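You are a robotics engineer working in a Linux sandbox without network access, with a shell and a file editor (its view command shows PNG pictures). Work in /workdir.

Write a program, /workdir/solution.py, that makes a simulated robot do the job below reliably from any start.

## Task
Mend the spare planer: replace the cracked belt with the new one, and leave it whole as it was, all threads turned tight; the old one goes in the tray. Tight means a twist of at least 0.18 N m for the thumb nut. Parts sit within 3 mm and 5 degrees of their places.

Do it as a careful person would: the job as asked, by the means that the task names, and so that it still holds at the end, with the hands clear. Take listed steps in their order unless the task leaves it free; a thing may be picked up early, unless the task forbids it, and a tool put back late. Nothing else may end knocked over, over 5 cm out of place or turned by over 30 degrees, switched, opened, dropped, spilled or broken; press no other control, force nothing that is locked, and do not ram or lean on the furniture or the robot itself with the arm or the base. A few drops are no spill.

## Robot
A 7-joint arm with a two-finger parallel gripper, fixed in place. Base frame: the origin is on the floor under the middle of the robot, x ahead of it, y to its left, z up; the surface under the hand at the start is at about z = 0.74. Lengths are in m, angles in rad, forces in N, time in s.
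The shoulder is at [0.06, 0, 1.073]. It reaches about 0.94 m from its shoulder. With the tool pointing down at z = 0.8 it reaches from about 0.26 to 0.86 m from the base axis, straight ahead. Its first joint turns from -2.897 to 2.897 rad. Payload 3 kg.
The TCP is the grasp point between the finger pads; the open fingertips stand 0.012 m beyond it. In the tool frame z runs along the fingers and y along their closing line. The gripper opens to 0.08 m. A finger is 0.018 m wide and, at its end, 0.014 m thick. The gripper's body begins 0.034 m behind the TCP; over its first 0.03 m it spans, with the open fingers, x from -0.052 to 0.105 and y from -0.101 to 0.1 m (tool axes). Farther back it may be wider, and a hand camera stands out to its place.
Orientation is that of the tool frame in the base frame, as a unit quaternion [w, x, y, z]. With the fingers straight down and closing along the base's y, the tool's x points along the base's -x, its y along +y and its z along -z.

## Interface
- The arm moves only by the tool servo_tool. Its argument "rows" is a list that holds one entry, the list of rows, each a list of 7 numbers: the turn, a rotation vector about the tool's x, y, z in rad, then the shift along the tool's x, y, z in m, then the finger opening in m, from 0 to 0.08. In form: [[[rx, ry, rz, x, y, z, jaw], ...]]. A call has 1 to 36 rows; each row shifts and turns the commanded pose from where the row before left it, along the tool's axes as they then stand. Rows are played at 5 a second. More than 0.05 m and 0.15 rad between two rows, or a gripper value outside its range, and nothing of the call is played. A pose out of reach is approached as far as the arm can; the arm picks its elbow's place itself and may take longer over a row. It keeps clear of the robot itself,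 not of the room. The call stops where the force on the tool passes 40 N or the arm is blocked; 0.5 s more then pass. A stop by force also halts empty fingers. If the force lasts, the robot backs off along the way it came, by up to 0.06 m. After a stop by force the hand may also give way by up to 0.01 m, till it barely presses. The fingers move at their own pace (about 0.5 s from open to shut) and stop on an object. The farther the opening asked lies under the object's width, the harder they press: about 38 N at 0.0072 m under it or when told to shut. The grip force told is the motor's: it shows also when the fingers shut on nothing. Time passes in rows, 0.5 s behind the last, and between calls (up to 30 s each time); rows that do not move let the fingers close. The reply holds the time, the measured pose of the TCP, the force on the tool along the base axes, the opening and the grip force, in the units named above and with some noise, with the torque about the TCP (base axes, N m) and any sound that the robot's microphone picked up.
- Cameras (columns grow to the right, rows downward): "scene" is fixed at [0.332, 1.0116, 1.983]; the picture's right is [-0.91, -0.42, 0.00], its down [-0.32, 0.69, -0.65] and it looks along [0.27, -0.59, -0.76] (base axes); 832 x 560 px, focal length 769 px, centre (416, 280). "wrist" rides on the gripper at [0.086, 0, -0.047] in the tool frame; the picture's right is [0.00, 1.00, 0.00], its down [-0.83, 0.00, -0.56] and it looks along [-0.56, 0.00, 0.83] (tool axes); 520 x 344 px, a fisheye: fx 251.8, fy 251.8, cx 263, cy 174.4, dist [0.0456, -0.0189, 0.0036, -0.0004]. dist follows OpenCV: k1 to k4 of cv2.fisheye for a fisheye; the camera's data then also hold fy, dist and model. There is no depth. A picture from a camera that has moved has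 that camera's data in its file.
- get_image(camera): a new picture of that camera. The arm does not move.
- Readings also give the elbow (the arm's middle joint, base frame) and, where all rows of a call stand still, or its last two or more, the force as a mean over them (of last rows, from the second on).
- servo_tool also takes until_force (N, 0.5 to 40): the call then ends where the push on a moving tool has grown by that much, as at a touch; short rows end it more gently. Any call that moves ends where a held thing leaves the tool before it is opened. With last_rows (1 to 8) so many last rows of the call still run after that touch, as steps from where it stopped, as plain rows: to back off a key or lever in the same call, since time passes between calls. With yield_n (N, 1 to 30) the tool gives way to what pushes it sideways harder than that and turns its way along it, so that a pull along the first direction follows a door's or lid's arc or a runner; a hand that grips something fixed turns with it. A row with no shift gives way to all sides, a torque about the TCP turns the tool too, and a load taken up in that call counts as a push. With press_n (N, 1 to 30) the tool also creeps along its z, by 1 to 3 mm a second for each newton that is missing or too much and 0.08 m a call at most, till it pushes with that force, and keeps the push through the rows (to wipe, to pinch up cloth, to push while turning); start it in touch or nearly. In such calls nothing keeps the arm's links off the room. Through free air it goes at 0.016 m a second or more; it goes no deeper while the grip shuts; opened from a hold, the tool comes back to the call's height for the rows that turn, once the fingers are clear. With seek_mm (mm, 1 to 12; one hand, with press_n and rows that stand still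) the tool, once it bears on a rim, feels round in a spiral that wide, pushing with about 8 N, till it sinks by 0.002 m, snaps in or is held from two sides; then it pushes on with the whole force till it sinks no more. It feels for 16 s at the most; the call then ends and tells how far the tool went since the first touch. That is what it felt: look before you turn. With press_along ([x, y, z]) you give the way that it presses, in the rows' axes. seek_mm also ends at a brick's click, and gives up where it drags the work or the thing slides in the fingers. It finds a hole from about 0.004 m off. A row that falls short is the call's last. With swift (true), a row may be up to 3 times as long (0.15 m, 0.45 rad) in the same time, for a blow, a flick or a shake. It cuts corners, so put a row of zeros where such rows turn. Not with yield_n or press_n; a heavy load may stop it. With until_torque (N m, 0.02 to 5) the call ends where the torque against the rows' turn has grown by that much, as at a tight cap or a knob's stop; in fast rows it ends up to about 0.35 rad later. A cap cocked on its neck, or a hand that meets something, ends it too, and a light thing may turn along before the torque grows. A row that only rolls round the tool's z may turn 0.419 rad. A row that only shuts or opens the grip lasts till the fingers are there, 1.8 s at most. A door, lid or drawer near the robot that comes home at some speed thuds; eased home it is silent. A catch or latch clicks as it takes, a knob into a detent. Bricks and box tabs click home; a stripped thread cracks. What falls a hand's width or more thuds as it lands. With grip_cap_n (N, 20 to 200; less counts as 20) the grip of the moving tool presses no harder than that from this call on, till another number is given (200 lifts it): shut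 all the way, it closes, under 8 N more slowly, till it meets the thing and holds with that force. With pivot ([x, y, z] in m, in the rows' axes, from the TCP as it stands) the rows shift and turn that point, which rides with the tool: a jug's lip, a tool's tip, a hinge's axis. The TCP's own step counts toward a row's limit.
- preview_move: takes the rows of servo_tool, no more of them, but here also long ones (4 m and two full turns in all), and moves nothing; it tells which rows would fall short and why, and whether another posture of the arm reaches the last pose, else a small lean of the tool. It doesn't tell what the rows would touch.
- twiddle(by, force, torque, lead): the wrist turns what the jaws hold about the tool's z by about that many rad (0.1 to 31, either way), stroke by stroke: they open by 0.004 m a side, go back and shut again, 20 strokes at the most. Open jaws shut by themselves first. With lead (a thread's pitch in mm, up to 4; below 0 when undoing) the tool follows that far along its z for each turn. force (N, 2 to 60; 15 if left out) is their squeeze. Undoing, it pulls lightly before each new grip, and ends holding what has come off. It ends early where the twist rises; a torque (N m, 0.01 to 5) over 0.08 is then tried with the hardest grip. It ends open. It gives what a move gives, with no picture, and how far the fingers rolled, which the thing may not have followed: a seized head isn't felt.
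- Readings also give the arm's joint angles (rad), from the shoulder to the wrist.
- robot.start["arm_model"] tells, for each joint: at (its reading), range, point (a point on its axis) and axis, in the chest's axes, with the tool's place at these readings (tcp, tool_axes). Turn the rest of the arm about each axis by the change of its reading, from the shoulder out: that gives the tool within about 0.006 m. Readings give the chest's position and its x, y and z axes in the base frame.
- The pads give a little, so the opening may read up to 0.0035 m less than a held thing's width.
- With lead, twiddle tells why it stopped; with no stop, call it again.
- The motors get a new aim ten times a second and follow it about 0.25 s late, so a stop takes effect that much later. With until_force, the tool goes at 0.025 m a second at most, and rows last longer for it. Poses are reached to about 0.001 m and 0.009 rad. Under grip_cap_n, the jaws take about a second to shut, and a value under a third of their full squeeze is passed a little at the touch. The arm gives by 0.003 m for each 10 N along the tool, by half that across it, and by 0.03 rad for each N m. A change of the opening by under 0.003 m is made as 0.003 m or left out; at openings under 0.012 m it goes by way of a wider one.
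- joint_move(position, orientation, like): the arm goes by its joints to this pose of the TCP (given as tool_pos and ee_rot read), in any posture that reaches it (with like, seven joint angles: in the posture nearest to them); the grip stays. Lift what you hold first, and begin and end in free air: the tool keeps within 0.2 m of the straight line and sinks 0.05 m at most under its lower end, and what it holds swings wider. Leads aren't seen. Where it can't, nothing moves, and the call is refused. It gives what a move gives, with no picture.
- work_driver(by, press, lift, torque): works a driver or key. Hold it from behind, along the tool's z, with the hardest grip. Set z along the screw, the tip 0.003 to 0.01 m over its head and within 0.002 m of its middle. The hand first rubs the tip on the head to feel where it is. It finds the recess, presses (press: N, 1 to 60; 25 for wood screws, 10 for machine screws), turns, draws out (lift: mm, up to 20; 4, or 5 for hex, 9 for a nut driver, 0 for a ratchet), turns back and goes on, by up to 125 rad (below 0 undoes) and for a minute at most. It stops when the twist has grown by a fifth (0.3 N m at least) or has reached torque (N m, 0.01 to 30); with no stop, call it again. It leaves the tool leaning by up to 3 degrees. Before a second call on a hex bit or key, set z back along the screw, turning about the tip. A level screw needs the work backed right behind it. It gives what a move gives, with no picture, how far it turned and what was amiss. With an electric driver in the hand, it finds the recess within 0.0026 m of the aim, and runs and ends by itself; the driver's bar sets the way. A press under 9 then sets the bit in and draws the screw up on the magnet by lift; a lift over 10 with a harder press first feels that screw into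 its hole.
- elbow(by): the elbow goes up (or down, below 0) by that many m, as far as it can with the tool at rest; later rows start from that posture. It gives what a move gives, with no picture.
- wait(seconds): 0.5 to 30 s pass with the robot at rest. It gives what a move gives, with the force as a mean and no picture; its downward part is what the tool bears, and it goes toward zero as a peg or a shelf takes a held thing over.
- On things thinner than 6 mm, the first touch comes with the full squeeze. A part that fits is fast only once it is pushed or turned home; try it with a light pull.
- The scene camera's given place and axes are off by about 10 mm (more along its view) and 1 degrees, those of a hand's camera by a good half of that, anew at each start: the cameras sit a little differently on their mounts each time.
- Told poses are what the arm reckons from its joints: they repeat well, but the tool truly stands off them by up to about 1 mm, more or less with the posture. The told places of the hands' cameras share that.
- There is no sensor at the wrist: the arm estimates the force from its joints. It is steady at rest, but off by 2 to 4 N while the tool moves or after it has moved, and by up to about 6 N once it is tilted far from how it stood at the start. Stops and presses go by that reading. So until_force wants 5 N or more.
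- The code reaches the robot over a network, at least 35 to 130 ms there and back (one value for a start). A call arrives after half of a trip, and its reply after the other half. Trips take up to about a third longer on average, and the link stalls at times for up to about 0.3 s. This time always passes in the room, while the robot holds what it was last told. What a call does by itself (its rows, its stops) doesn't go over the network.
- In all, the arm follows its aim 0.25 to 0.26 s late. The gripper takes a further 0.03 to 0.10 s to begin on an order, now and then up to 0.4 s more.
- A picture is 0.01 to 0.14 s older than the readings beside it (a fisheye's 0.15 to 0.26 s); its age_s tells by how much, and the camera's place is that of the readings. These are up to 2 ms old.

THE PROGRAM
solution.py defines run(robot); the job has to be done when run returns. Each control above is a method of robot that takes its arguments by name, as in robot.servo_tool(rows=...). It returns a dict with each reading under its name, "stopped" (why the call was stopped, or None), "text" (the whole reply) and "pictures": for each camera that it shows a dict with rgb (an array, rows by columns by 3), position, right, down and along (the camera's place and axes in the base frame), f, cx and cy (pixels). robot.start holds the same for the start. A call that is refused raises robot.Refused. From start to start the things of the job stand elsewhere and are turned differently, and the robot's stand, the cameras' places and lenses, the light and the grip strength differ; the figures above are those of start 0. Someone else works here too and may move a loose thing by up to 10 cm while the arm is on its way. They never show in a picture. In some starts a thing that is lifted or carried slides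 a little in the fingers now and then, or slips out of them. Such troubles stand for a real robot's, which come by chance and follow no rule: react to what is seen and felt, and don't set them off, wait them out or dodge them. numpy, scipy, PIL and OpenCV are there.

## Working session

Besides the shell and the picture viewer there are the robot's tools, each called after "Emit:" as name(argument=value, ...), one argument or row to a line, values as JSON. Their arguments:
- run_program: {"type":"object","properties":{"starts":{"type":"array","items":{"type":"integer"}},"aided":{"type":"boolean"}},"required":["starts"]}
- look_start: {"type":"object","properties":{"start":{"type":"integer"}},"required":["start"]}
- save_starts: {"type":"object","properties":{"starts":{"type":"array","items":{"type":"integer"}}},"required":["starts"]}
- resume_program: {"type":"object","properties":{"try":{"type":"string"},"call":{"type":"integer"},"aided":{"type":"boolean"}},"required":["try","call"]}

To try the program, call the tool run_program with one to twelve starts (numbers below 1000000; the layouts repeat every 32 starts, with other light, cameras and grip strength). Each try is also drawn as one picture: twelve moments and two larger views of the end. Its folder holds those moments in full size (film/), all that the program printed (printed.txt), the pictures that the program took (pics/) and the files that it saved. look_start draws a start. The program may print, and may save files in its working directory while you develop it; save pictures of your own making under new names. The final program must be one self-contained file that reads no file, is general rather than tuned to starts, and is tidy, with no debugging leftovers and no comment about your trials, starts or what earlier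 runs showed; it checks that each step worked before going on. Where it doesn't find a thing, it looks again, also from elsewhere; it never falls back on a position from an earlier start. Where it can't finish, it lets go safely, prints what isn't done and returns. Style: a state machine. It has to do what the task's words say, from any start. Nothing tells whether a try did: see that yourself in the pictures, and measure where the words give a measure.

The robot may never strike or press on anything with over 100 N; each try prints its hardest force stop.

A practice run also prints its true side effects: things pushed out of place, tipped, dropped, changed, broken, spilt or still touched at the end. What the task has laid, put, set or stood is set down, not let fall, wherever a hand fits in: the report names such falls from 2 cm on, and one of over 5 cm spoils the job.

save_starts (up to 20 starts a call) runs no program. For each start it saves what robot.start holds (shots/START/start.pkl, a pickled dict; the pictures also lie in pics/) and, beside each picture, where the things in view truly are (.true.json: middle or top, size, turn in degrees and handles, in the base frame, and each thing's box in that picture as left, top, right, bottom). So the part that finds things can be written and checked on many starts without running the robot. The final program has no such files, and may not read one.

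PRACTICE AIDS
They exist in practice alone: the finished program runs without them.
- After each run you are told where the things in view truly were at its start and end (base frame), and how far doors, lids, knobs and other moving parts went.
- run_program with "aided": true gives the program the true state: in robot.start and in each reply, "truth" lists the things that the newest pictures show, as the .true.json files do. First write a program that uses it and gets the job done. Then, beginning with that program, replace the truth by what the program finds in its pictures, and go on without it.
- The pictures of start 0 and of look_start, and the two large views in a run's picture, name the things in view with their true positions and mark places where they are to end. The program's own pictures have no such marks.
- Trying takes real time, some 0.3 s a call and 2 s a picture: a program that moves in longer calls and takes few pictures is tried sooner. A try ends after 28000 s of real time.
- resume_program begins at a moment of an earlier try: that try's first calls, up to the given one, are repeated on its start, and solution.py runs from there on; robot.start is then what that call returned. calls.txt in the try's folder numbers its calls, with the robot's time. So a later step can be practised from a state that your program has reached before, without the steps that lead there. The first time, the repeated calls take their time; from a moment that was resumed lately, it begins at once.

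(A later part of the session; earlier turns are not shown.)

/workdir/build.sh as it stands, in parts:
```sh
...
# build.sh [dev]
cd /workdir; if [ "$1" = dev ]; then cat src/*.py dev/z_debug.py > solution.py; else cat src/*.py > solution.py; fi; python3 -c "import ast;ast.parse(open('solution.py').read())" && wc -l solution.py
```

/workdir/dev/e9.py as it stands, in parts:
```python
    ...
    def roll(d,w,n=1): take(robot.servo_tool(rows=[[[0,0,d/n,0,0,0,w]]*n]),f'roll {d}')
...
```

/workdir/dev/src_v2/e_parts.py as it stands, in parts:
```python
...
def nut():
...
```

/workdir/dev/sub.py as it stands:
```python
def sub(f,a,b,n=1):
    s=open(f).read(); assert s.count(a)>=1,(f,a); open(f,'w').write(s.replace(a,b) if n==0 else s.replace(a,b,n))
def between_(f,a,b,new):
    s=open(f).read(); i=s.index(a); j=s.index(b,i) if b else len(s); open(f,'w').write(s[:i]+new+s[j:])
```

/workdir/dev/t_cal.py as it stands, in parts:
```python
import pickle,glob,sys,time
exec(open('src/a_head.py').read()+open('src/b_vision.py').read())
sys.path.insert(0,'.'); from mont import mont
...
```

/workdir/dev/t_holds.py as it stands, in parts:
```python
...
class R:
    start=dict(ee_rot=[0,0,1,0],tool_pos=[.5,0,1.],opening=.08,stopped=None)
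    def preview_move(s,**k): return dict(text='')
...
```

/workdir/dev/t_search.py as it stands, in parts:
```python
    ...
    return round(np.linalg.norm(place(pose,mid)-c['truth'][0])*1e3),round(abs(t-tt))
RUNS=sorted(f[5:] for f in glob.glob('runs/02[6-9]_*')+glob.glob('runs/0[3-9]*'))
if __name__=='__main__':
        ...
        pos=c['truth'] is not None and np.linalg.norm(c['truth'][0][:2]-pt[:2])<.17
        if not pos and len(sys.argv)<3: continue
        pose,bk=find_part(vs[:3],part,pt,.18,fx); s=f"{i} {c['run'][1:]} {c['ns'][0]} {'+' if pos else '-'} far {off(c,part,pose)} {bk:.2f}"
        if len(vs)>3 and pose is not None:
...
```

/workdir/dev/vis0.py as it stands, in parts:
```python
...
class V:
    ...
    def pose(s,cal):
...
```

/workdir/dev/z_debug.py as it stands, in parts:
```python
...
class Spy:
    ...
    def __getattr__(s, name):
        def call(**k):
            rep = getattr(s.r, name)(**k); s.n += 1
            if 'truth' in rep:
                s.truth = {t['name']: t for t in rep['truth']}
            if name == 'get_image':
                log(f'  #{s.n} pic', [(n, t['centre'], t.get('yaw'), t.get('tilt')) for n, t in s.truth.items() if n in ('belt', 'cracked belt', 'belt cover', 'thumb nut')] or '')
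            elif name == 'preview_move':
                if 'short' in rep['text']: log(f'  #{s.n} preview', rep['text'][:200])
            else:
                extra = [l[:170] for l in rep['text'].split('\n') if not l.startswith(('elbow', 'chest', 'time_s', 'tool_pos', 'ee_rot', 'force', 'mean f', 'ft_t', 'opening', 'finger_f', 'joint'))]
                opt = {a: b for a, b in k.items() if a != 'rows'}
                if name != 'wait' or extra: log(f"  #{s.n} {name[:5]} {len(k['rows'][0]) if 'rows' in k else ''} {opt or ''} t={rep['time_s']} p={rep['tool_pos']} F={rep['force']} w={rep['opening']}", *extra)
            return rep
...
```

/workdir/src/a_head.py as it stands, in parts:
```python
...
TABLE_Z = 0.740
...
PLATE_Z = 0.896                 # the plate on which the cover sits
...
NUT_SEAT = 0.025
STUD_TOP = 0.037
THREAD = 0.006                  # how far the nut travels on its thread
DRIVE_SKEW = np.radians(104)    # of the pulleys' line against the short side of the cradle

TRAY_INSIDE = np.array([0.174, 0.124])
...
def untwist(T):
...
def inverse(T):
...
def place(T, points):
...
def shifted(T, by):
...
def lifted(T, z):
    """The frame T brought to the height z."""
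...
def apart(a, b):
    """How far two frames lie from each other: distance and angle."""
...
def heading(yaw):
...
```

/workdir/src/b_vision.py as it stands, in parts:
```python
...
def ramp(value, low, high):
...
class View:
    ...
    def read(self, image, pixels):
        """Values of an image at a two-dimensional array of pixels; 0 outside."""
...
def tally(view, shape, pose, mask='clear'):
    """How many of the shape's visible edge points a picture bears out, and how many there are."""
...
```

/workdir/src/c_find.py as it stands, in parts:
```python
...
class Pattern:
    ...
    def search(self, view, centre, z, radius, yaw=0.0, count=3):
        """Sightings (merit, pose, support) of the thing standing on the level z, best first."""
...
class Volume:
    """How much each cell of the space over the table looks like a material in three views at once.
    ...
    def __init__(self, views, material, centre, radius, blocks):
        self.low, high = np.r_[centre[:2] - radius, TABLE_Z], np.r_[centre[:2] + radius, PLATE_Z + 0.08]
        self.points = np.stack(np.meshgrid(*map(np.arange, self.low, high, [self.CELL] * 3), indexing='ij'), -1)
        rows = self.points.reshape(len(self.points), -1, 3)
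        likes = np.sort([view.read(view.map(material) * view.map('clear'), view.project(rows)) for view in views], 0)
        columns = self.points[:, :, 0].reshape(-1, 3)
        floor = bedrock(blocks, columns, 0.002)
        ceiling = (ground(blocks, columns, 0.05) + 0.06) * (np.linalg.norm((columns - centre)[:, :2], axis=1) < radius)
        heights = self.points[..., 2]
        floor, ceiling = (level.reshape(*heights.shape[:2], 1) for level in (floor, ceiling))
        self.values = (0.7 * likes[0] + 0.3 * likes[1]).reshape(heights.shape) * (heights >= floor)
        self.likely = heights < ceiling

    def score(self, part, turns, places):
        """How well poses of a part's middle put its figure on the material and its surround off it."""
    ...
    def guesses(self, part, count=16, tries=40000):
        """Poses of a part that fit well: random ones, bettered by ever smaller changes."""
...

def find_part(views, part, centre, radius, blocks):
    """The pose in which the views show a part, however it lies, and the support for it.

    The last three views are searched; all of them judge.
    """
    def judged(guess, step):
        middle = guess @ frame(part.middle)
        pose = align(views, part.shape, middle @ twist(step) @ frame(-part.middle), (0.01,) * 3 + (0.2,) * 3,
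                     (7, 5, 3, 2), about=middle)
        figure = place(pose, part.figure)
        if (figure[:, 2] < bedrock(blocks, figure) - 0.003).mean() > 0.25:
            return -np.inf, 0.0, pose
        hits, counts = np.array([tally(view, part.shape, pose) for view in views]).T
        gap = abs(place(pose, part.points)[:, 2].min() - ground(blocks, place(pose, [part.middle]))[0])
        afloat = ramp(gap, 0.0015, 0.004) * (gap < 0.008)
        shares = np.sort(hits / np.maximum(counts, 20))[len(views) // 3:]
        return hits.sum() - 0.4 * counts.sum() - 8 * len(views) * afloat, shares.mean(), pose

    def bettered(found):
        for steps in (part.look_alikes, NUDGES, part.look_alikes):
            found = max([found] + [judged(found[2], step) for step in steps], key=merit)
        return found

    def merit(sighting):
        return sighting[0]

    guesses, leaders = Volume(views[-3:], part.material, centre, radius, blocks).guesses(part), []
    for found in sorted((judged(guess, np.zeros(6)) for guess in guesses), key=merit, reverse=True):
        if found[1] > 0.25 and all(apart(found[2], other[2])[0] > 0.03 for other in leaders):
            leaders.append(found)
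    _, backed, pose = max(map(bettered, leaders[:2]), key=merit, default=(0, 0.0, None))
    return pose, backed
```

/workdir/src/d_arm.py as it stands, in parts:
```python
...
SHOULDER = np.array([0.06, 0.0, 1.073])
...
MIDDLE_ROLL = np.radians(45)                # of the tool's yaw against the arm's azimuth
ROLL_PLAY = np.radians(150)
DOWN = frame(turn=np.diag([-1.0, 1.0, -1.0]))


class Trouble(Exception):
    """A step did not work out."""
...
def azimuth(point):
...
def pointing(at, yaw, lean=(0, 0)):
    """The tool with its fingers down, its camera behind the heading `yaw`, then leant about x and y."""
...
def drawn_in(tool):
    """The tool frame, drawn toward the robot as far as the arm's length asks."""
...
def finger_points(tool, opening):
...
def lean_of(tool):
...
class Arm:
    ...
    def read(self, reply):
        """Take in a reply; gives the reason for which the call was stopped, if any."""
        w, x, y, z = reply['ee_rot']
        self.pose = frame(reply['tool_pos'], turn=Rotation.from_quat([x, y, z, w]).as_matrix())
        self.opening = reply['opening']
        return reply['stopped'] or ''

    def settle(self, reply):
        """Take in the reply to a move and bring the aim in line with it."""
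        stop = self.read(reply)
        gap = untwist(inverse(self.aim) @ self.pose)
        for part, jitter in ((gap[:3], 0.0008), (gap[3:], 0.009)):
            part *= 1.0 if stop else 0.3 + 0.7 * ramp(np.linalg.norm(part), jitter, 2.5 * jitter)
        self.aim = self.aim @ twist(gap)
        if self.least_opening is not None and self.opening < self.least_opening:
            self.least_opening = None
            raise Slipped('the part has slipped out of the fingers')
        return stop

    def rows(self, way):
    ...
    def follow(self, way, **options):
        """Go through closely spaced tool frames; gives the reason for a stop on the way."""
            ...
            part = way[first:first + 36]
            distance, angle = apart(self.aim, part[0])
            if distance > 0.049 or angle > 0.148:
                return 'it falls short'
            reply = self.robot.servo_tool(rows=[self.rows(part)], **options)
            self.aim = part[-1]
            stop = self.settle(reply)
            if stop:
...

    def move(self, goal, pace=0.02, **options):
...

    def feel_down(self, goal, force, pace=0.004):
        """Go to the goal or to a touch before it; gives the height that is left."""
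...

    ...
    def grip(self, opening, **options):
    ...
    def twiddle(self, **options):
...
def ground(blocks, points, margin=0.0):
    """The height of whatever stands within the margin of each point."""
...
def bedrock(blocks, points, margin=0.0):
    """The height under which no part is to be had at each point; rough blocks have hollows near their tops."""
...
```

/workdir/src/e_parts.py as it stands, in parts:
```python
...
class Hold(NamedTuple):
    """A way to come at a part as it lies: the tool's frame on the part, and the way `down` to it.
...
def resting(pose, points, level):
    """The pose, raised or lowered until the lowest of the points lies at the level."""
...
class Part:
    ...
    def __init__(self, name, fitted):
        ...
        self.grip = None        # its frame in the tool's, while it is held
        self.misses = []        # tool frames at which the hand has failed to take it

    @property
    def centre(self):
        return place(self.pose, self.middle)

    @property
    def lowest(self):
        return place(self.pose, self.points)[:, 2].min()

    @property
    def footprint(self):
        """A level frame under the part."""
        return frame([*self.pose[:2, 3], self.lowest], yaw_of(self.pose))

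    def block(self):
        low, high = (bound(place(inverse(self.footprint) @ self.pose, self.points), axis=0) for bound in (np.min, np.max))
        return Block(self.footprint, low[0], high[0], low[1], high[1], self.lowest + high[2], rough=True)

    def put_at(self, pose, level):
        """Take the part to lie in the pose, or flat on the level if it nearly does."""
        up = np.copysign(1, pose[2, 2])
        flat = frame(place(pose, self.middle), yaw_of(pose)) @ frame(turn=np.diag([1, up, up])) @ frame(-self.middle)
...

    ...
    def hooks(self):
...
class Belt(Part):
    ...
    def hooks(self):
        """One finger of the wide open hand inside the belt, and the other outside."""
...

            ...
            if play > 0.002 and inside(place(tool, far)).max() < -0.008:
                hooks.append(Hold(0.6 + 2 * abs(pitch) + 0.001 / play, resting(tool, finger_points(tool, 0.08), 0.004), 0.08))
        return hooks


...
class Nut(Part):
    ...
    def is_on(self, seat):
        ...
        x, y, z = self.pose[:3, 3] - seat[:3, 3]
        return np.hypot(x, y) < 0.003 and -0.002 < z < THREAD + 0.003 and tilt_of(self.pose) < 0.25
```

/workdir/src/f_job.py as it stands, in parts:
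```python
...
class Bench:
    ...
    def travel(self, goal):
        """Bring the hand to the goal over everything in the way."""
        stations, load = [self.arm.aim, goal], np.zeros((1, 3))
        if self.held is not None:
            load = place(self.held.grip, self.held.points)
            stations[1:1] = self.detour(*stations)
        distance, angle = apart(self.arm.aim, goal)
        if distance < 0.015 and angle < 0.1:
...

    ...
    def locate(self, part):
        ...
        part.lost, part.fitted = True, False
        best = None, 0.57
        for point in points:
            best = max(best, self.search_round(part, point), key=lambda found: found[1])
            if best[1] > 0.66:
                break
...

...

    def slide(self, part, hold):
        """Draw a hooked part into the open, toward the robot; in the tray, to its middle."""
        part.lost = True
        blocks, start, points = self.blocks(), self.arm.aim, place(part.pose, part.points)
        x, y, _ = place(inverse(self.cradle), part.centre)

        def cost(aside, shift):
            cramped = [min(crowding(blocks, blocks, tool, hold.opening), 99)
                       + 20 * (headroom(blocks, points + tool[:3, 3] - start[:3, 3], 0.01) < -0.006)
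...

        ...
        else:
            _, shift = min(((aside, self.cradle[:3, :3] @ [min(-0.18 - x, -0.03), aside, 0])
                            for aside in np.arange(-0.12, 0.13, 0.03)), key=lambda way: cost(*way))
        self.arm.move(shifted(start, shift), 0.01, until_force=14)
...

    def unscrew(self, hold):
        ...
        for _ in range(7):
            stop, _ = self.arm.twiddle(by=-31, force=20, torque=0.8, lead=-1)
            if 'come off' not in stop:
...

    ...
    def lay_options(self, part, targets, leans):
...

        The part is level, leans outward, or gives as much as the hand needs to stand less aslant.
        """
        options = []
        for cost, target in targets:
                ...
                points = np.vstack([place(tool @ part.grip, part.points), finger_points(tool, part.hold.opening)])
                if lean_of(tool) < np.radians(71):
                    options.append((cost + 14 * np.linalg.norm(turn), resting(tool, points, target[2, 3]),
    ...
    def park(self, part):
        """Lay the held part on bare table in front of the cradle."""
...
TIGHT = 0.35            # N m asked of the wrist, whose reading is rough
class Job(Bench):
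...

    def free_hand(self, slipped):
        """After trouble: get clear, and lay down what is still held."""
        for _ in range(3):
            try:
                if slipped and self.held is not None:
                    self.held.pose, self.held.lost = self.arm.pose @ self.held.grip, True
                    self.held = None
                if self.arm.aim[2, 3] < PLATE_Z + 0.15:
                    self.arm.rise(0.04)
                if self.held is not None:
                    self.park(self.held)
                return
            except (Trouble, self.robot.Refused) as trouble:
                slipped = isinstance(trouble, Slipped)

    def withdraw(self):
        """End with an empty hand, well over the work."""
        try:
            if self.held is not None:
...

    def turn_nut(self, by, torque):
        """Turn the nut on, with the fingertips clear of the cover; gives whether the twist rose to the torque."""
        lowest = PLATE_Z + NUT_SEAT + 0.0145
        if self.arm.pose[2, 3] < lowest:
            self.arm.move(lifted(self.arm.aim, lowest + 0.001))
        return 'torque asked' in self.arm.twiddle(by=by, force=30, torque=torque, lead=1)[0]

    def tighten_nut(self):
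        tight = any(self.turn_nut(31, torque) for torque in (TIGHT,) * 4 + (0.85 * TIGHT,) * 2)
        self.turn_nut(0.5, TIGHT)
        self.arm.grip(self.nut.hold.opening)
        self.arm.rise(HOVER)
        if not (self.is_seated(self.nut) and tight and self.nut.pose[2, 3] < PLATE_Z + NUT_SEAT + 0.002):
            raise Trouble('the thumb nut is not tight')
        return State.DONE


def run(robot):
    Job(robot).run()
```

```bash
cd /workdir && sed -n '/DROP thumb nut/,$p' runs/028_start0/log.txt | grep -E "^(=|> (locate|inspect|put_on|is_seated)|!)|twidd|press_n" | cut -c1-250 | head -40
```

```text
! DROP thumb nut at [-167.  -11.  121.]
! put_on: dropped
=== take_nut (call 319, cpu 37)
> locate ('thumb nut', '[583.7 90.9 755.0 yaw -170.3 tilt 180.0]', False, 'TRUTH off [1 0 1] tilt 180 in cradle [-113   57    7]')
> inspect ('thumb nut', 'tool on part', '[-0.0 -0.0 -1.7 yaw -150.0 lean [-65.5 113.4]]', 'part', '[522.4 29.2 796.4 yaw 32.8 tilt 106.8]', 0.2)
> locate ('thumb nut', '[520.2 32.1 752.0 yaw 59.5 tilt 90.9]', False, 'TRUTH off [1 0 0] tilt 90 in cradle [-169   -7   12]')
> inspect ('thumb nut', 'tool on part', '[0.0 7.3 9.3 yaw 270.0 lean [-73.4   0. ]]', 'part', '[525.3 27.2 785.8 yaw 59.5 tilt 41.5]', 0.63)
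> locate ('thumb nut', '[523.9 29.7 740.0 yaw 90.0 tilt 0.0]', False, 'TRUTH off [1 1 0] tilt 0 in cradle [-172   -6    7]')
=== start_nut (call 454, cpu 62)
> inspect ('thumb nut', 'tool on part', '[-0.0 -0.0 14.9 yaw -120.0 lean [-0.2  0.1]]', 'part', '[695.8 32.7 959.1 yaw 119.2 tilt 0.5]', 0.56)
  #460 servo 5 {'press_n': 6, 'seek_mm': 3} t=830.4 p=[0.6936, 0.0328, 0.9417] F=[0.7, 0.2, 0.1] w=0.0234 the tool went since the first touch: [-0.0022, 0.0, -0.0063] stopped in row 5: it sank and bears again, or is held from two sides; the commanded
> put_on ('thumb nut', 5.8)
=== tighten_nut (call 460, cpu 62)
  #461 twidd  {'by': 31, 'force': 30, 'torque': 0.35, 'lead': 1} t=890.6 p=[0.6934, 0.0326, 0.9395] F=[0.9, 0.7, 0.1] w=0.0365 fingers rolled: 17.104 strokes: 6
  #462 twidd  {'by': 31, 'force': 30, 'torque': 0.35, 'lead': 1} t=925.2 p=[0.6936, 0.0331, 0.9391] F=[-0.4, 0.2, -1.0] w=0.0365 fingers rolled: 5.568 strokes: 4 stopped: the twist at the wrist rose to the torque asked for
  #463 twidd  {'by': 0.5, 'force': 30, 'torque': 0.35, 'lead': 1} t=930.4 p=[0.6936, 0.0329, 0.939] F=[-0.1, 0.5, -0.8] w=0.0378 fingers rolled: 0.506 strokes: 1
> is_seated ('thumb nut', True, '[693.8 33.9 923.1 yaw 103.4 tilt 0.0]', '[693.7 33.8 921.0 yaw 103.8 tilt 0.0]')
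=== take_nut (call 475, cpu 62)
  #482 twidd  {'by': -31, 'force': 20, 'torque': 0.8, 'lead': -1} t=1016.4 p=[0.6938, 0.033, 0.938] F=[0.0, 0.0, -1.9] w=0.0378 fingers rolled: -14.661 strokes: 6
  #483 twidd  {'by': -31, 'force': 20, 'torque': 0.8, 'lead': -1} t=1059.8 p=[0.6929, 0.0322, 0.9439] F=[0.2, -0.8, -2.6] w=0.0237 fingers rolled: -9.425 strokes: 4 stopped: it has come off its thread and is still held
=== start_nut (call 488, cpu 62)
> inspect ('thumb nut', 'tool on part', '[-0.0 -0.0 12.0 yaw 0.0 lean [0.  0.6]]', 'part', '[693.4 33.5 962.1 yaw -0.1 tilt 0.5]', 0.66)
! put_on: the thumb nut has moved in the fingers
> inspect ('thumb nut', 'tool on part', '[-0.0 -0.0 12.0 yaw 0.0 lean [0.  0.3]]', 'part', '[528.5 23.3 779.8 yaw -0.2 tilt 0.2]', 0.67)
=== take_nut (call 507, cpu 63)
=== start_nut (call 517, cpu 63)
> inspect ('thumb nut', 'tool on part', '[-0.0 0.0 14.8 yaw 360.0 lean [0.  0.4]]', 'part', '[693.9 33.8 959.0 yaw -0.1 tilt 0.3]', 0.64)
  #523 servo 5 {'press_n': 6, 'seek_mm': 3} t=1111.0 p=[0.6934, 0.0328, 0.9418] F=[0.9, -0.4, -1.3] w=0.0237 the tool went since the first touch: [-0.0002, -0.0003, -0.0055] stopped in row 5: it sank and bears again, or is held from two sides; the co
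> put_on ('thumb nut', 6.0)
=== tighten_nut (call 523, cpu 63)
  #524 twidd  {'by': 31, 'force': 30, 'torque': 0.35, 'lead': 1} t=1171.4 p=[0.693, 0.0324, 0.9404] F=[1.3, 1.2, -1.1] w=0.0378 fingers rolled: 17.104 strokes: 6
  #525 twidd  {'by': 31, 'force': 30, 'torque': 0.35, 'lead': 1} t=1231.6 p=[0.6928, 0.0329, 0.9378] F=[1.3, 0.6, -0.9] w=0.0374 fingers rolled: 15.882 strokes: 6
  #526 twidd  {'by': 31, 'force': 30, 'torque': 0.35, 'lead': 1} t=1266.1 p=[0.6932, 0.0331, 0.9365] F=[0.3, 2.0, -1.5] w=0.0365 fingers rolled: 5.061 strokes: 4 stopped: the twist at the wrist rose to the torque asked for
  #527 twidd  {'by': 0.5, 'force': 30, 'torque': 0.35, 'lead': 1} t=1277.6 p=[0.6933, 0.0331, 0.9366] F=[0.1, -0.9, -1.5] w=0.0378 fingers rolled: 0.0 strokes: 2 stopped: the twist at the wrist rose to the torque asked for
> is_seated ('thumb nut', True, '[693.7 33.7 920.5 yaw 103.9 tilt 0.0]', '[693.5 33.6 921.0 yaw 103.9 tilt 0.0]')
```

```bash
cd /workdir && sort -k3,3 /tmp/a.txt | paste - - - | cut -c1-170; cat /tmp/b.txt | paste - - - | cut -c1-170; python3 - <<'EOF'
import glob,re
for f in sorted(glob.glob('/workdir/runs/02*/log.txt')):
    s=open(f).read()
    for part in s.split('=== tighten_nut')[1:]:
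        part=part.split('\n===')[0]
        r=re.findall(r"'by': ([\d.]+).*?rolled: ([-\d.]+) strokes: \d+( stopped: the twist)?",part); z=re.search(r"is_seated \('thumb nut', \w+, '\[[-\d.]+ [-\d.]+ ([\d.]+)",part)
        print(f[15:17]+f[23:-8],round(sum(float(x[1]) for x in r),1),''.join('T' if x[2] else '-' for x in r),z and z[1],end=' | ')
EOF
```

```text
 cover 270  0 0.91 vol 0.82 tilt 2	 cover 280  0 0.98 vol 0.82 tilt 0	 cover 286  0 0.93 vol 0.62 tilt 0
 cover 262  1 0.99 vol 0.82 tilt 1	 cover 2630  1 0.91 vol 0.70 tilt 1	 cover 267  1 0.94 vol 0.78 tilt 1
 cover 273  1 0.94 vol 0.75 tilt 1	 cover 273  1 0.97 vol 0.83 tilt 0	 cover 275  1 0.94 vol 0.76 tilt 1
 cover 276  1 0.96 vol 0.77 tilt 0	 cover 278  1 0.95 vol 0.85 tilt 0	 cover 278  1 0.96 vol 0.84 tilt 0
 cover 279  1 0.93 vol 0.79 tilt 15	 cover 279  1 0.95 vol 0.59 tilt 0	 cover 280  1 0.73 vol 0.91 tilt 179
 cover 280  1 0.77 vol 0.90 tilt 179	 cover 2810  1 0.66 vol 0.66 tilt 179	 cover 2810  1 0.71 vol 0.86 tilt 179
 cover 2810  1 0.72 vol 0.51 tilt 180	 cover 2810  1 0.72 vol 0.59 tilt 180	 cover 2810  1 0.98 vol 0.83 tilt 1
 cover 2811  1 0.66 vol 0.83 tilt 179	 cover 2813  1 0.81 vol 0.71 tilt 180	 cover 2810  134 0.81 vol 0.68 tilt 179
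 cover 2630  2 0.95 vol 0.82 tilt 1	 cover 267  2 0.98 vol 0.83 tilt 0	 cover 2810  2 0.88 vol 0.82 tilt 2
 cover 2813  2 0.94 vol 0.81 tilt 1	 cover 2810  81 0.94 vol 0.82 tilt 1	 cover 2813  999 0.77 vol 0.62 tilt 180
 cover 284  999 0.73 vol 0.79 tilt 179	 cover 284  999 0.75 vol 0.84 tilt 180	 cover 284  999 0.76 vol 0.82 tilt 180
 cover 284  999 0.77 vol 0.63 tilt 180	 cover 284 TRAY 999 0.78 vol -0.05 tilt 23	 cover 284 TRAY 999 0.84 vol -0.58 tilt 16
 cover 284 TRAY 999 0.88 vol -0.01 tilt 151	 cover 284 TRAY 999 0.90 vol -0.03 tilt 22	 cover 284 TRAY 999 0.91 vol 0.11 tilt 27
mb nut 262  1 0.89 vol 0.95 tilt 1	mb nut 262  1 0.92 vol 0.98 tilt 2	mb nut 267  1 0.95 vol 0.94 tilt 1
d belt 267 TRAY 1 0.96 vol 0.78 tilt 1	mb nut 267  2 0.94 vol 0.94 tilt 1	mb nut 270  2 0.87 vol 0.99 tilt 2
d belt 270  1 0.72 vol 0.43 tilt 0	d belt 270  1 0.69 vol 0.42 tilt 178	mb nut 273  1 0.77 vol 0.62 tilt 89
d belt 273  1 0.90 vol 0.53 tilt 13	mb nut 273  1 0.82 vol 0.60 tilt 91	mb nut 273  2 0.93 vol 0.48 tilt 1
mb nut 274  1 0.96 vol 0.95 tilt 1	d belt 274 TRAY 999 0.85 vol 0.48 tilt 180	mb nut 275  1 1.00 vol 0.94 tilt 1
d belt 276  1 0.85 vol 0.36 tilt 20	mb nut 278  1 0.97 vol 0.90 tilt 1	d belt 278  1 0.75 vol 0.44 tilt 1
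d belt 278  1 0.77 vol 0.46 tilt 0	mb nut 278  1 0.95 vol 0.88 tilt 1	d belt 279 TRAY 1 0.91 vol 0.49 tilt 157
mb nut 279  1 0.92 vol 0.95 tilt 1	d belt 280  999 0.96 vol 0.32 tilt 9	mb nut 280  1 0.98 vol 0.94 tilt 179
mb nut 280  1 0.81 vol 0.64 tilt 93	mb nut 280  1 0.99 vol 0.92 tilt 0	mb nut 2810  2 0.90 vol 0.65 tilt 1
d belt 2810  1 0.93 vol 0.26 tilt 20	mb nut 2810  1 0.84 vol 0.94 tilt 1	mb nut 2813  1 0.97 vol 0.87 tilt 1
mb nut 284  999 0.97 vol 0.95 tilt 180	d belt 284  999 1.00 vol 0.40 tilt 0	d belt 284  999 0.99 vol 0.53 tilt 0
d belt 284  999 0.99 vol 0.57 tilt 0	d belt 284  999 0.99 vol 0.54 tilt 0	d belt 284  999 0.99 vol 0.47 tilt 0
d belt 284  999 0.99 vol 0.48 tilt 0	d belt 284  999 1.00 vol 0.51 tilt 0	d belt 284  999 0.99 vol 0.50 tilt 0
d belt 284  999 1.00 vol 0.46 tilt 0	d belt 284  999 0.99 vol 0.50 tilt 0	d belt 284  999 0.99 vol 0.47 tilt 0
d belt 285  2 0.91 vol 0.33 tilt 18	d belt 285 TRAY 2 0.98 vol 0.77 tilt 0	mb nut 285  1 0.98 vol 0.93 tilt 1
mb nut 286  1 0.95 vol 0.88 tilt 0		
201 41.7 --T-TT 921.1 | 202 38.4 --TT 921.3 | 203 58.8 --T-T-T- 921.2 | 204 38.2 --TT 921.2 | 205 38.1 --TT 920.8 | 206 38.1 --TT 921.0 | 2215 38.3 --T- 921.0 | 2217 37.8 --TT 921.3 | 2218 38.0 --TT 920.9 | 2219 38.0 --TT 921.0 | 2223 38.6 --T- 921.3 | 2224 38.1 --TT 921.1 | 2225 38.5 --T- 921.2 | 2226 39.1 --T- 921.2 | 2227 38.4 --TT 921.1 | 262 38.1 --TT 921.1 | 2630 38.8 --T- 921.1 | 267 39.1 --T- 920.7 | 273 38.5 --T- 921.0 | 278 38.5 --T- 921.0 | 279 37.9 --TT 921.3 | 280 23.2 -T- 923.1 | 280 38.0 --TT 920.5 | 2810 38.3 --TT 921.1 | 2813 38.7 --T- 919.0 | 285 38.6 --T- 921.3 | 286 38.2 --TT 921.2 | 
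```

```bash
cd /workdir && for s in 0 10 13; do echo "== $s"; awk '/locate \(.belt cover.*tilt 180/{on=1} /=== fit_cover/{if(on&&n++>-1)on=0} on' runs/028_start$s/log.txt | grep -E "^(> (locate|inspect) \('belt cover|> choose.*lean \[ ?-?[0-9]{2}|> choose.*lean \[.* -?[0-9]{2}\.|!)" | sed -E "s/'belt cover', //; s/\[[-0-9.]+ [-0-9.]+ [-0-9.]+ yaw/[/g; s/  +/ /g" | cut -c1-130 | head -24; done
```

```text
== 0
> locate ('[ 99.3 tilt 180.0]', False, 'TRUTH off [1 1 1] tilt 180 in cradle [-130 -21 12]')
! DROP cracked belt at [-52. -24. 213.]
! choose: there is no way for the hand to get there
> locate ('[ 82.6 tilt 180.0]', False, 'TRUTH off [0 1 1] tilt 180 in cradle [-169 -69 12]')
> choose ('[ -97.4 lean [48.6 -6.3]]', 0.437, 23.725405854706818)
> choose ('[ -0.3 lean [ -0.4 -70. ]]', 0.292, '')
> inspect ('tool on part', '[ 360.0 lean [ -0. -131.]]', 'part', '[ -0.9 tilt 60.9]', 0.04)
> choose ('[ -0.3 lean [ -0.4 -70. ]]', 0.292, '')
> locate ('[ 2.2 tilt 0.0]', False, 'TRUTH off [0 0 0] tilt 0 in cradle [-188 -145 12]')
== 10
> locate ('[ 139.7 tilt 180.0]', False, 'TRUTH off [-1 -1 1] tilt 180 in cradle [-257 -31 12]')
> choose ('[ 139.7 lean [-31.7 -37.4]]', 0.278, 23.725405854706818)
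> locate ('[ 139.7 tilt 180.0]', False, 'TRUTH off [-1 -1 1] tilt 180 in cradle [-257 -31 12]')
> choose ('[ 139.7 lean [-26.5 -31.2]]', 0.289, 25.02166925629947)
> locate ('[ 139.7 tilt 180.0]', False, 'TRUTH off [-1 -1 1] tilt 180 in cradle [-257 -31 12]')
> choose ('[ -40.3 lean [26.5 31.2]]', 0.505, 25.02166925629947)
> choose ('[ 0.2 lean [ 0.2 -60. ]]', 0.356, '')
> inspect ('tool on part', '[ -0.0 lean [ -0. -139.]]', 'part', '[ 0.2 tilt 79.0]', 0.26)
> choose ('[ 0.2 lean [ 0.2 -60. ]]', 0.356, '')
> locate ('[ 145.9 tilt 180.0]', False, 'TRUTH off [-1 -1 1] tilt 180 in cradle [-148 -140 12]')
> choose ('[ 145.9 lean [-18. -26.5]]', 0.397, 26.592465583089865)
> choose ('[ 30.2 lean [ 35.2 -60.5]]', 0.382, '')
> inspect ('tool on part', '[ 180.0 lean [ 0. 148.]]', 'part', '[ -150.3 tilt 78.0]', 0.16)
> choose ('[ 30.2 lean [ 35.2 -60.5]]', 0.382, '')
> locate ('[ 55.0 tilt 180.0]', False, 'TRUTH off [-1 -1 1] tilt 180 in cradle [-102 -54 12]')
! choose: there is no way for the hand to get there
> locate ('[ 54.6 tilt 180.0]', False, 'no truth')
> choose ('[ -125.4 lean [ 39.9 -28.4]]', 0.466, 23.725405854706818)
> choose ('[ 0.2 lean [ 0.3 -70. ]]', 0.342, '')
> inspect ('tool on part', '[ 360.0 lean [ -0. -131.]]', 'part', '[ 0.4 tilt 61.0]', 0.07)
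> choose ('[ 0.2 lean [ 0.3 -70. ]]', 0.342, '')
> locate ('[ -4.7 tilt 0.0]', False, 'TRUTH off [-1 -1 0] tilt 0 in cradle [-177 -127 12]')
> locate ('[ -6.6 tilt 0.0]', False, 'TRUTH off [-1 0 0] tilt 0 in cradle [-250 -92 12]')
== 13
> locate ('[ 127.2 tilt 180.0]', False, 'no truth')
> choose ('[ 127.2 lean [-39. -29.6]]', 0.33, 23.725405854706818)
> choose ('[ 0.2 lean [ 0.3 -70. ]]', 0.377, '')
> locate ('[ 99.1 tilt 180.0]', False, 'TRUTH off [-1 -1 1] tilt 180 in cradle [-216 -136 12]')
> choose ('[ 99.1 lean [-48.4 -7.8]]', 0.396, 23.725405854706818)
> choose ('[ 0.2 lean [ 0.3 -70. ]]', 0.377, '')
> inspect ('tool on part', '[ -180.0 lean [ 0. 131.]]', 'part', '[ 179.7 tilt 61.1]', 0.07)
> choose ('[ 0.2 lean [ 0.3 -70. ]]', 0.377, '')
> locate ('[ 170.7 tilt 0.0]', False, 'TRUTH off [-1 -1 0] tilt 0 in cradle [-162 -113 12]')
```

```bash
cd /workdir && python3 - <<'EOF'
exec(open('dev/sub.py').read())
f='src/c_find.py'
between_(f,"        figure = place(pose, part.figure)","    def bettered",'''        figure, centre = place(pose, part.figure), place(pose, part.middle)
        if (figure[:, 2] < bedrock(blocks, figure) - 0.003).mean() > 0.25:
            return -np.inf, 0.0, pose
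        hits, counts = np.array([tally(view, part.shape, pose) for view in views]).T
        hits *= 0.5 + 0.5 * ramp(volume.score(part, pose[:3, :3], centre), 0.05, 0.22)
        gap = abs(place(pose, part.points)[:, 2].min() - ground(blocks, centre[None])[0])
        afloat = ramp(gap, 0.0015, 0.004) * (gap < 0.008)
        shares = np.sort(hits / np.maximum(counts, 20))[len(views) // 3:]
        return hits.sum() - 0.4 * counts.sum() - 8 * len(views) * afloat, shares.mean(), pose

''')
sub(f,"    guesses, leaders = Volume(views[-3:], part.material, centre, radius, blocks).guesses(part), []\n    for found in sorted((judged(guess, np.zeros(6)) for guess in guesses), key=merit, reverse=True):",
"    volume, leaders = Volume(views[-3:], part.material, around, radius, blocks), []\n    for found in sorted((judged(guess, np.zeros(6)) for guess in volume.guesses(part)), key=merit, reverse=True):")
sub(f,"def find_part(views, part, centre, radius, blocks):","def find_part(views, part, around, radius, blocks):")
sub(f,"        self.low, high = np.r_[centre[:2] - radius, TABLE_Z], np.r_[centre[:2] + radius, PLATE_Z + 0.08]","        half = max(radius, 0.11)\n        self.low, high = np.r_[centre[:2] - half, TABLE_Z], np.r_[centre[:2] + half, PLATE_Z + 0.08]")

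f='src/d_arm.py'
sub(f,"ROLL_PLAY = np.radians(150)\n","ROLL_PLAY = np.radians(150)\nFREE_Z = 1.12                               # over everything on the table\n")
sub(f,"        self.opening = reply['opening']\n        return reply['stopped'] or ''","        self.opening, self.joints = reply['opening'], reply['joint angles']\n        return reply['stopped'] or ''")
sub(f,'''        gap = untwist(inverse(self.aim) @ self.pose)
        for part, jitter''','''        gap = untwist(inverse(self.aim) @ self.pose)
        if np.greater(apart(self.aim, self.pose), (0.012, 0.07)).any():
            stop = stop or 'it falls short'
        for part, jitter''')
sub(f,'''            distance, angle = apart(self.aim, part[0])
            if distance > 0.049 or angle > 0.148:
                return 'it falls short'
''','')
sub(f,'''    def feel_down(self''','''    @property
    def twist(self):
        """How far the upper arm is rolled out of the upright plane through the hand."""
        return abs(self.joints[2])

    def lift_elbow(self):
        self.settle(self.robot.elbow(by=0.3))

    def unwind(self):
        """Rise into free air and take the plain posture there, with the elbow up and the wrist straight."""
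        self.lift_elbow()
        self.move(drawn_in(lifted(self.aim, max(self.aim[2, 3], FREE_Z))))
        if self.pose[2, 3] < FREE_Z - 0.1:
            raise Trouble('the hand does not get into free air')
        yaw = azimuth(self.pose[:3, 3])
        self.aim = pointing(np.r_[SHOULDER[:2], FREE_Z] + 0.45 * heading(yaw), yaw)
        self.settle(self.robot.joint_move(position=self.aim[:3, 3].tolist(), like=[float(yaw), -0.3, 0, 2.2, 0, 1.3, 0],
                                          orientation=np.roll(Rotation.from_matrix(self.aim[:3, :3]).as_quat(), 1).tolist()))

    def feel_down(self''')
sub(f,"    def twist(self):\n        \"\"\"How far the upper","    def winding(self):\n        \"\"\"How far the upper")

f='src/e_parts.py'
sub(f,"        self.misses = []        # tool frames at which the hand has failed to take it\n","        self.misses = []        # tool frames at which the hand has failed to take it\n        self.slides = 0         # how often it has been slid along the table\n")
sub(f,"                hooks.append(Hold(0.6 + 2 * abs(pitch) + 0.001 / play, resting(tool, finger_points(tool, 0.08), 0.004), 0.08))","                cost = 0.6 + 1.5 * self.slides + 2 * abs(pitch) + 0.001 / play\n                hooks.append(Hold(cost, resting(tool, finger_points(tool, 0.08), 0.004), 0.08))")
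sub(f,"-0.002 < z < THREAD + 0.003","-0.004 < z < THREAD + 0.003")

f='src/f_job.py'
sub(f,'''        """Bring the hand to the goal over everything in the way."""
''','''        """Bring the hand to the goal over everything in the way."""
        if self.arm.winding > 0.9:
            self.arm.lift_elbow()
            if self.arm.winding > 1.2:
                self.arm.unwind()
''')
sub(f,"        best = None, 0.57\n","        best = None, 0.56\n")
sub(f,"if best[1] > 0.66:","if best[1] > 0.64:")
between_(f,"    def slide(self, part, hold):","        def cost(aside, shift):",'''    def slide(self, part, hold):
        """Draw a hooked part into the open, toward the robot; in the tray, to its middle."""
        part.lost, part.slides = True, part.slides + 1
        blocks, start, points = self.blocks(), self.arm.aim, place(part.pose, part.points)
        finger = min(finger_points(start, hold.opening), key=lambda point: np.linalg.norm(point - part.centre))
        x, y, _ = place(inverse(self.cradle), finger)

''')
sub(f,"[min(-0.18 - x, -0.03), aside, 0])\n                            for aside in np.arange(-0.12, 0.13, 0.03))","[min(-0.21 - x, -0.03), aside, 0])\n                            for aside in np.arange(-0.15, 0.16, 0.03))")
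sub(f,'''        The part is level, leans outward, or gives as much as the hand needs to stand less aslant.
''','''        The part is level, leans outward, or gives as much as the hand needs to stand less aslant.
        A hand that lies nearly flat has to point away from the robot, or the forearm comes too low.
''')
sub(f,"                if lean_of(tool) < np.radians(71):","                if lean_of(tool) < np.radians(71 if tool[:3, 2] @ heading(azimuth(middle)) > 0.8 else 50):")
between_(f,"    def free_hand(self, slipped):","    def withdraw(self):",'''    def free_hand(self, slipped):
        """After trouble: get clear, lay down what is still held, and straighten the arm."""
        for attempt in range(3):
            try:
                if slipped and self.held is not None:
                    self.held.pose, self.held.lost = self.arm.pose @ self.held.grip, True
                    self.held = None
                if self.arm.aim[2, 3] < PLATE_Z + 0.15:
                    self.arm.move(drawn_in(shifted(self.arm.aim, 0.04 * Z)), 0.01)
                if not slipped and (self.held is None or attempt):
                    self.arm.unwind()
                if self.held is not None:
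                    self.park(self.held)
                return
            except (Trouble, self.robot.Refused) as trouble:
                slipped = isinstance(trouble, Slipped)

''')
between_(f,"    def turn_nut(self, by, torque):","        self.arm.grip(self.nut.hold.opening)",'''    def turn_nut(self, by, torque):
        """Turn the nut on, with the fingertips clear of the cover; gives how far, and whether the twist rose."""
        lowest = PLATE_Z + NUT_SEAT + 0.0145
        if self.arm.pose[2, 3] < lowest:
            self.arm.move(lifted(self.arm.aim, lowest + 0.001))
        stop, rolled = self.arm.twiddle(by=by, force=30, torque=torque, lead=1000 * PITCH)
        return rolled, 'torque asked' in stop

    def tighten_nut(self):
        """The wrist's reading is rough: a rise of the twist counts at the thread's end, and is tried once more."""
        turned, tight = 0.0, False
        for torque in (TIGHT,) * 5 + (0.85 * TIGHT,) * 3:
            rolled, rose = self.turn_nut(31, torque)
            turned += rolled
            if rose and turned > 2 * np.pi * (THREAD / PITCH - 0.2):
                rolled, rose = self.turn_nut(2 * np.pi, torque)
                tight = rolled < 1.0 or not rose
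                if tight:
                    break
''')
sub(f,"lead=-1)","lead=-1000 * PITCH)")
sub('src/a_head.py',"THREAD = 0.006                  # how far the nut travels on its thread\n","THREAD = 0.006                  # how far the nut travels on its thread\nLEAD = 0.001                    # and how far in one turn\n")
sub(f,"1000 * PITCH","1000 * LEAD",0); sub(f,"THREAD / PITCH","THREAD / LEAD")
f='dev/z_debug.py'
sub(f,""" w={rep['opening']}", *extra)""",""" w={rep['opening']} q3={rep['joint angles'][2]:.2f}", *extra)""")
EOF
grep -n "def twiddle" -A8 src/d_arm.py; python3 dev/t_search.py "cracked belt" all > /tmp/a.txt & (python3 dev/t_search.py "belt cover" all) > /tmp/b.txt; wait; cat /tmp/a.txt /tmp/b.txt | grep -E ' \+ | 0\.[5-9][0-9] was' | grep -vE 'near \(([012]|999), [0-9]+\) (0\.[789]|1)' | cut -c1-100
```

```text
185:    def twiddle(self, **options):
186-        reply = self.robot.twiddle(**options)
187-        stop = self.read(reply)
188-        self.aim, self.jaw = self.pose, self.opening
189-        return stop, reply['fingers rolled']
190-
191-    def can_reach(self, goal):
192-        rows = self.rows(between(self.aim, goal, 0.2, 0.8))
193-        return 'would fall short' not in self.robot.preview_move(rows=[rows])['text']Traceback (most recent call last):
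  File "/workdir/dev/t_search.py", line 39, in <module>
    for i,c in enumerate(cases(RUNS)):
                         ~~~~~^^^^^^
  File "/workdir/dev/t_search.py", line 6, in cases
    L=open(f'runs/{run}/log.txt').read().split('\n'); pics=[]; truth={}; seen=set(); epoch=0; st=None; mine=[]
      ~~~~^^^^^^^^^^^^^^^^^^^^^^^
FileNotFoundError: [Errno 2] No such file or directory: 'runs/029_start12/log.txt'
Traceback (most recent call last):
  File "/workdir/dev/t_search.py", line 39, in <module>
    for i,c in enumerate(cases(RUNS)):
                         ~~~~~^^^^^^
  File "/workdir/dev/t_search.py", line 6, in cases
    L=open(f'runs/{run}/log.txt').read().split('\n'); pics=[]; truth={}; seen=set(); epoch=0; st=None; mine=[]
      ~~~~^^^^^^^^^^^^^^^^^^^^^^^
FileNotFoundError: [Errno 2] No such file or directory: 'runs/029_start12/log.txt'
```

```bash
cd /workdir && python3 - <<'EOF'
exec(open('dev/sub.py').read())
sub('src/d_arm.py','''            reply = self.robot.servo_tool(rows=[self.rows(part)], **options)
''','''            if np.greater(apart(self.aim, part[0]), (0.049, 0.148)).any():
                return 'it falls short'
            reply = self.robot.servo_tool(rows=[self.rows(part)], **options)
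''')
sub('dev/t_search.py',"RUNS=sorted(f[5:] for f in glob.glob('runs/02[6-9]_*')+glob.glob('runs/0[3-9]*'))","RUNS=sorted(f[5:-8] for f in glob.glob('runs/02[6-9]_*/log.txt')+glob.glob('runs/0[3-9]*/log.txt'))")
sub('dev/t_search.py',"        if not pos and len(sys.argv)<3: continue\n","        if not pos and (len(sys.argv)<3 or c['was']<.42): continue\n")
EOF
timeout 570 python3 dev/t_search.py "cracked belt" all > /tmp/a.txt & (timeout 570 python3 dev/t_search.py "belt cover" all) > /tmp/b.txt; wait; cat /tmp/a.txt /tmp/b.txt | grep -E ' \+ | 0\.[5-9][0-9] was' | grep -vE 'near \(([012]|999), [0-9]+\) (0\.[789]|1)' | cut -c1-100 | head -50
```

```text
Traceback (most recent call last):
  File "/workdir/dev/t_search.py", line 41, in <module>
    b,part,fx,pt,vs=setup(c); t0=time.time()
                    ~~~~~^^^
  File "/workdir/dev/t_search.py", line 23, in setup
    b=Job(R()); s=pickle.load(open(f"runs/{c['run']}/state_{c['state'][0]:04d}_{c['state'][1]}.pkl",'rb'))
  File "<string>", line 1270, in __init__
  File "<string>", line 827, in __init__
  File "<string>", line 837, in read
KeyError: 'joint angles'
Traceback (most recent call last):
  File "/workdir/dev/t_search.py", line 41, in <module>
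    b,part,fx,pt,vs=setup(c); t0=time.time()
                    ~~~~~^^^
  File "/workdir/dev/t_search.py", line 23, in setup
    b=Job(R()); s=pickle.load(open(f"runs/{c['run']}/state_{c['state'][0]:04d}_{c['state'][1]}.pkl",'rb'))
  File "<string>", line 1270, in __init__
  File "<string>", line 827, in __init__
  File "<string>", line 837, in read
KeyError: 'joint angles'
```

```bash
cd /workdir && sed -i "s/opening=.08,stopped=None)/opening=.08,stopped=None,**{'joint angles':[0]*7})/" dev/t_holds.py; timeout 570 python3 dev/t_search.py "cracked belt" all > /tmp/a.txt & (timeout 570 python3 dev/t_search.py "belt cover" all) > /tmp/b.txt; wait; cat /tmp/a.txt /tmp/b.txt | grep -E ' \+ | 0\.[5-9][0-9] was' | grep -vE 'near \(([012]|999), [0-9]+\) (0\.[789]|1)' | cut -c1-100 | head -50
```

```text
74 27_start5 244 + far (1, 2) 0.60 near (999, 99) 0.00 was 0.15 [   2. -131.  155.] 30 4s
75 27_start5 262 + far (159, 16) 0.37 near (203, 27) 0.27 was 0.32 [   2. -131.  155.] 30 4s
76 27_start5 280 + far (2, 1) 0.81 near (999, 99) 0.00 was 0.28 [   2. -131.  155.] 30 4s
87 27_start6 132 + far (1, 0) 0.91 near (83, 1) 0.30 was 0.33 [ -38. -202.   12.] 20 5s
88 27_start6 150 + far (1, 0) 0.85 was 0.0 [ -38. -202.   12.] 20 2s
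138 28_start11 139 + far (5, 34) 0.43 near (3, 32) 0.38 was 0.4 [-76. -18.  16.] 138 4s
139 28_start11 157 + far (9, 38) 0.50 near (4, 31) 0.41 was 0.54 [-76. -18.  16.] 138 7s
140 28_start11 175 + far (23, 23) 0.44 near (3, 28) 0.39 was 0.32 [-76. -18.  16.] 138 5s
40 27_start1 192 - far (1140, 10) 0.49 near (1139, 10) 0.55 was 0.52   6s
46 27_start1 297 - far (1139, 9) 0.56 near (1140, 9) 0.52 was 0.52   6s
47 27_start1 491 - far (1137, 179) 0.40 near (1139, 10) 0.55 was 0.54   6s
130 28_start10 435 + far (2, 0) 0.68 near (1, 1) 0.66 was 0.66 [-148. -140.   12.] 180 4s
132 28_start10 505 + far (135, 2) 0.69 near (134, 1) 0.81 was 0.81 [-102.  -54.   12.] 180 4s
133 28_start10 544 + far (81, 1) 0.93 near (81, 1) 0.94 was 0.94 [-250.  -92.   12.] 0 5s
137 28_start11 102 + far (1, 1) 0.64 near (1, 1) 0.66 was 0.66 [-127.  -26.   12.] 180 4s
194 28_start4 771 - far (999, 99) 0.81 near (999, 99) 0.64 was 0.84   4s
197 28_start4 828 - far (999, 99) 0.70 near (999, 99) 0.59 was 0.87   4s
198 28_start4 847 - far (999, 99) 0.60 near (999, 99) 0.52 was 0.97   5s
```

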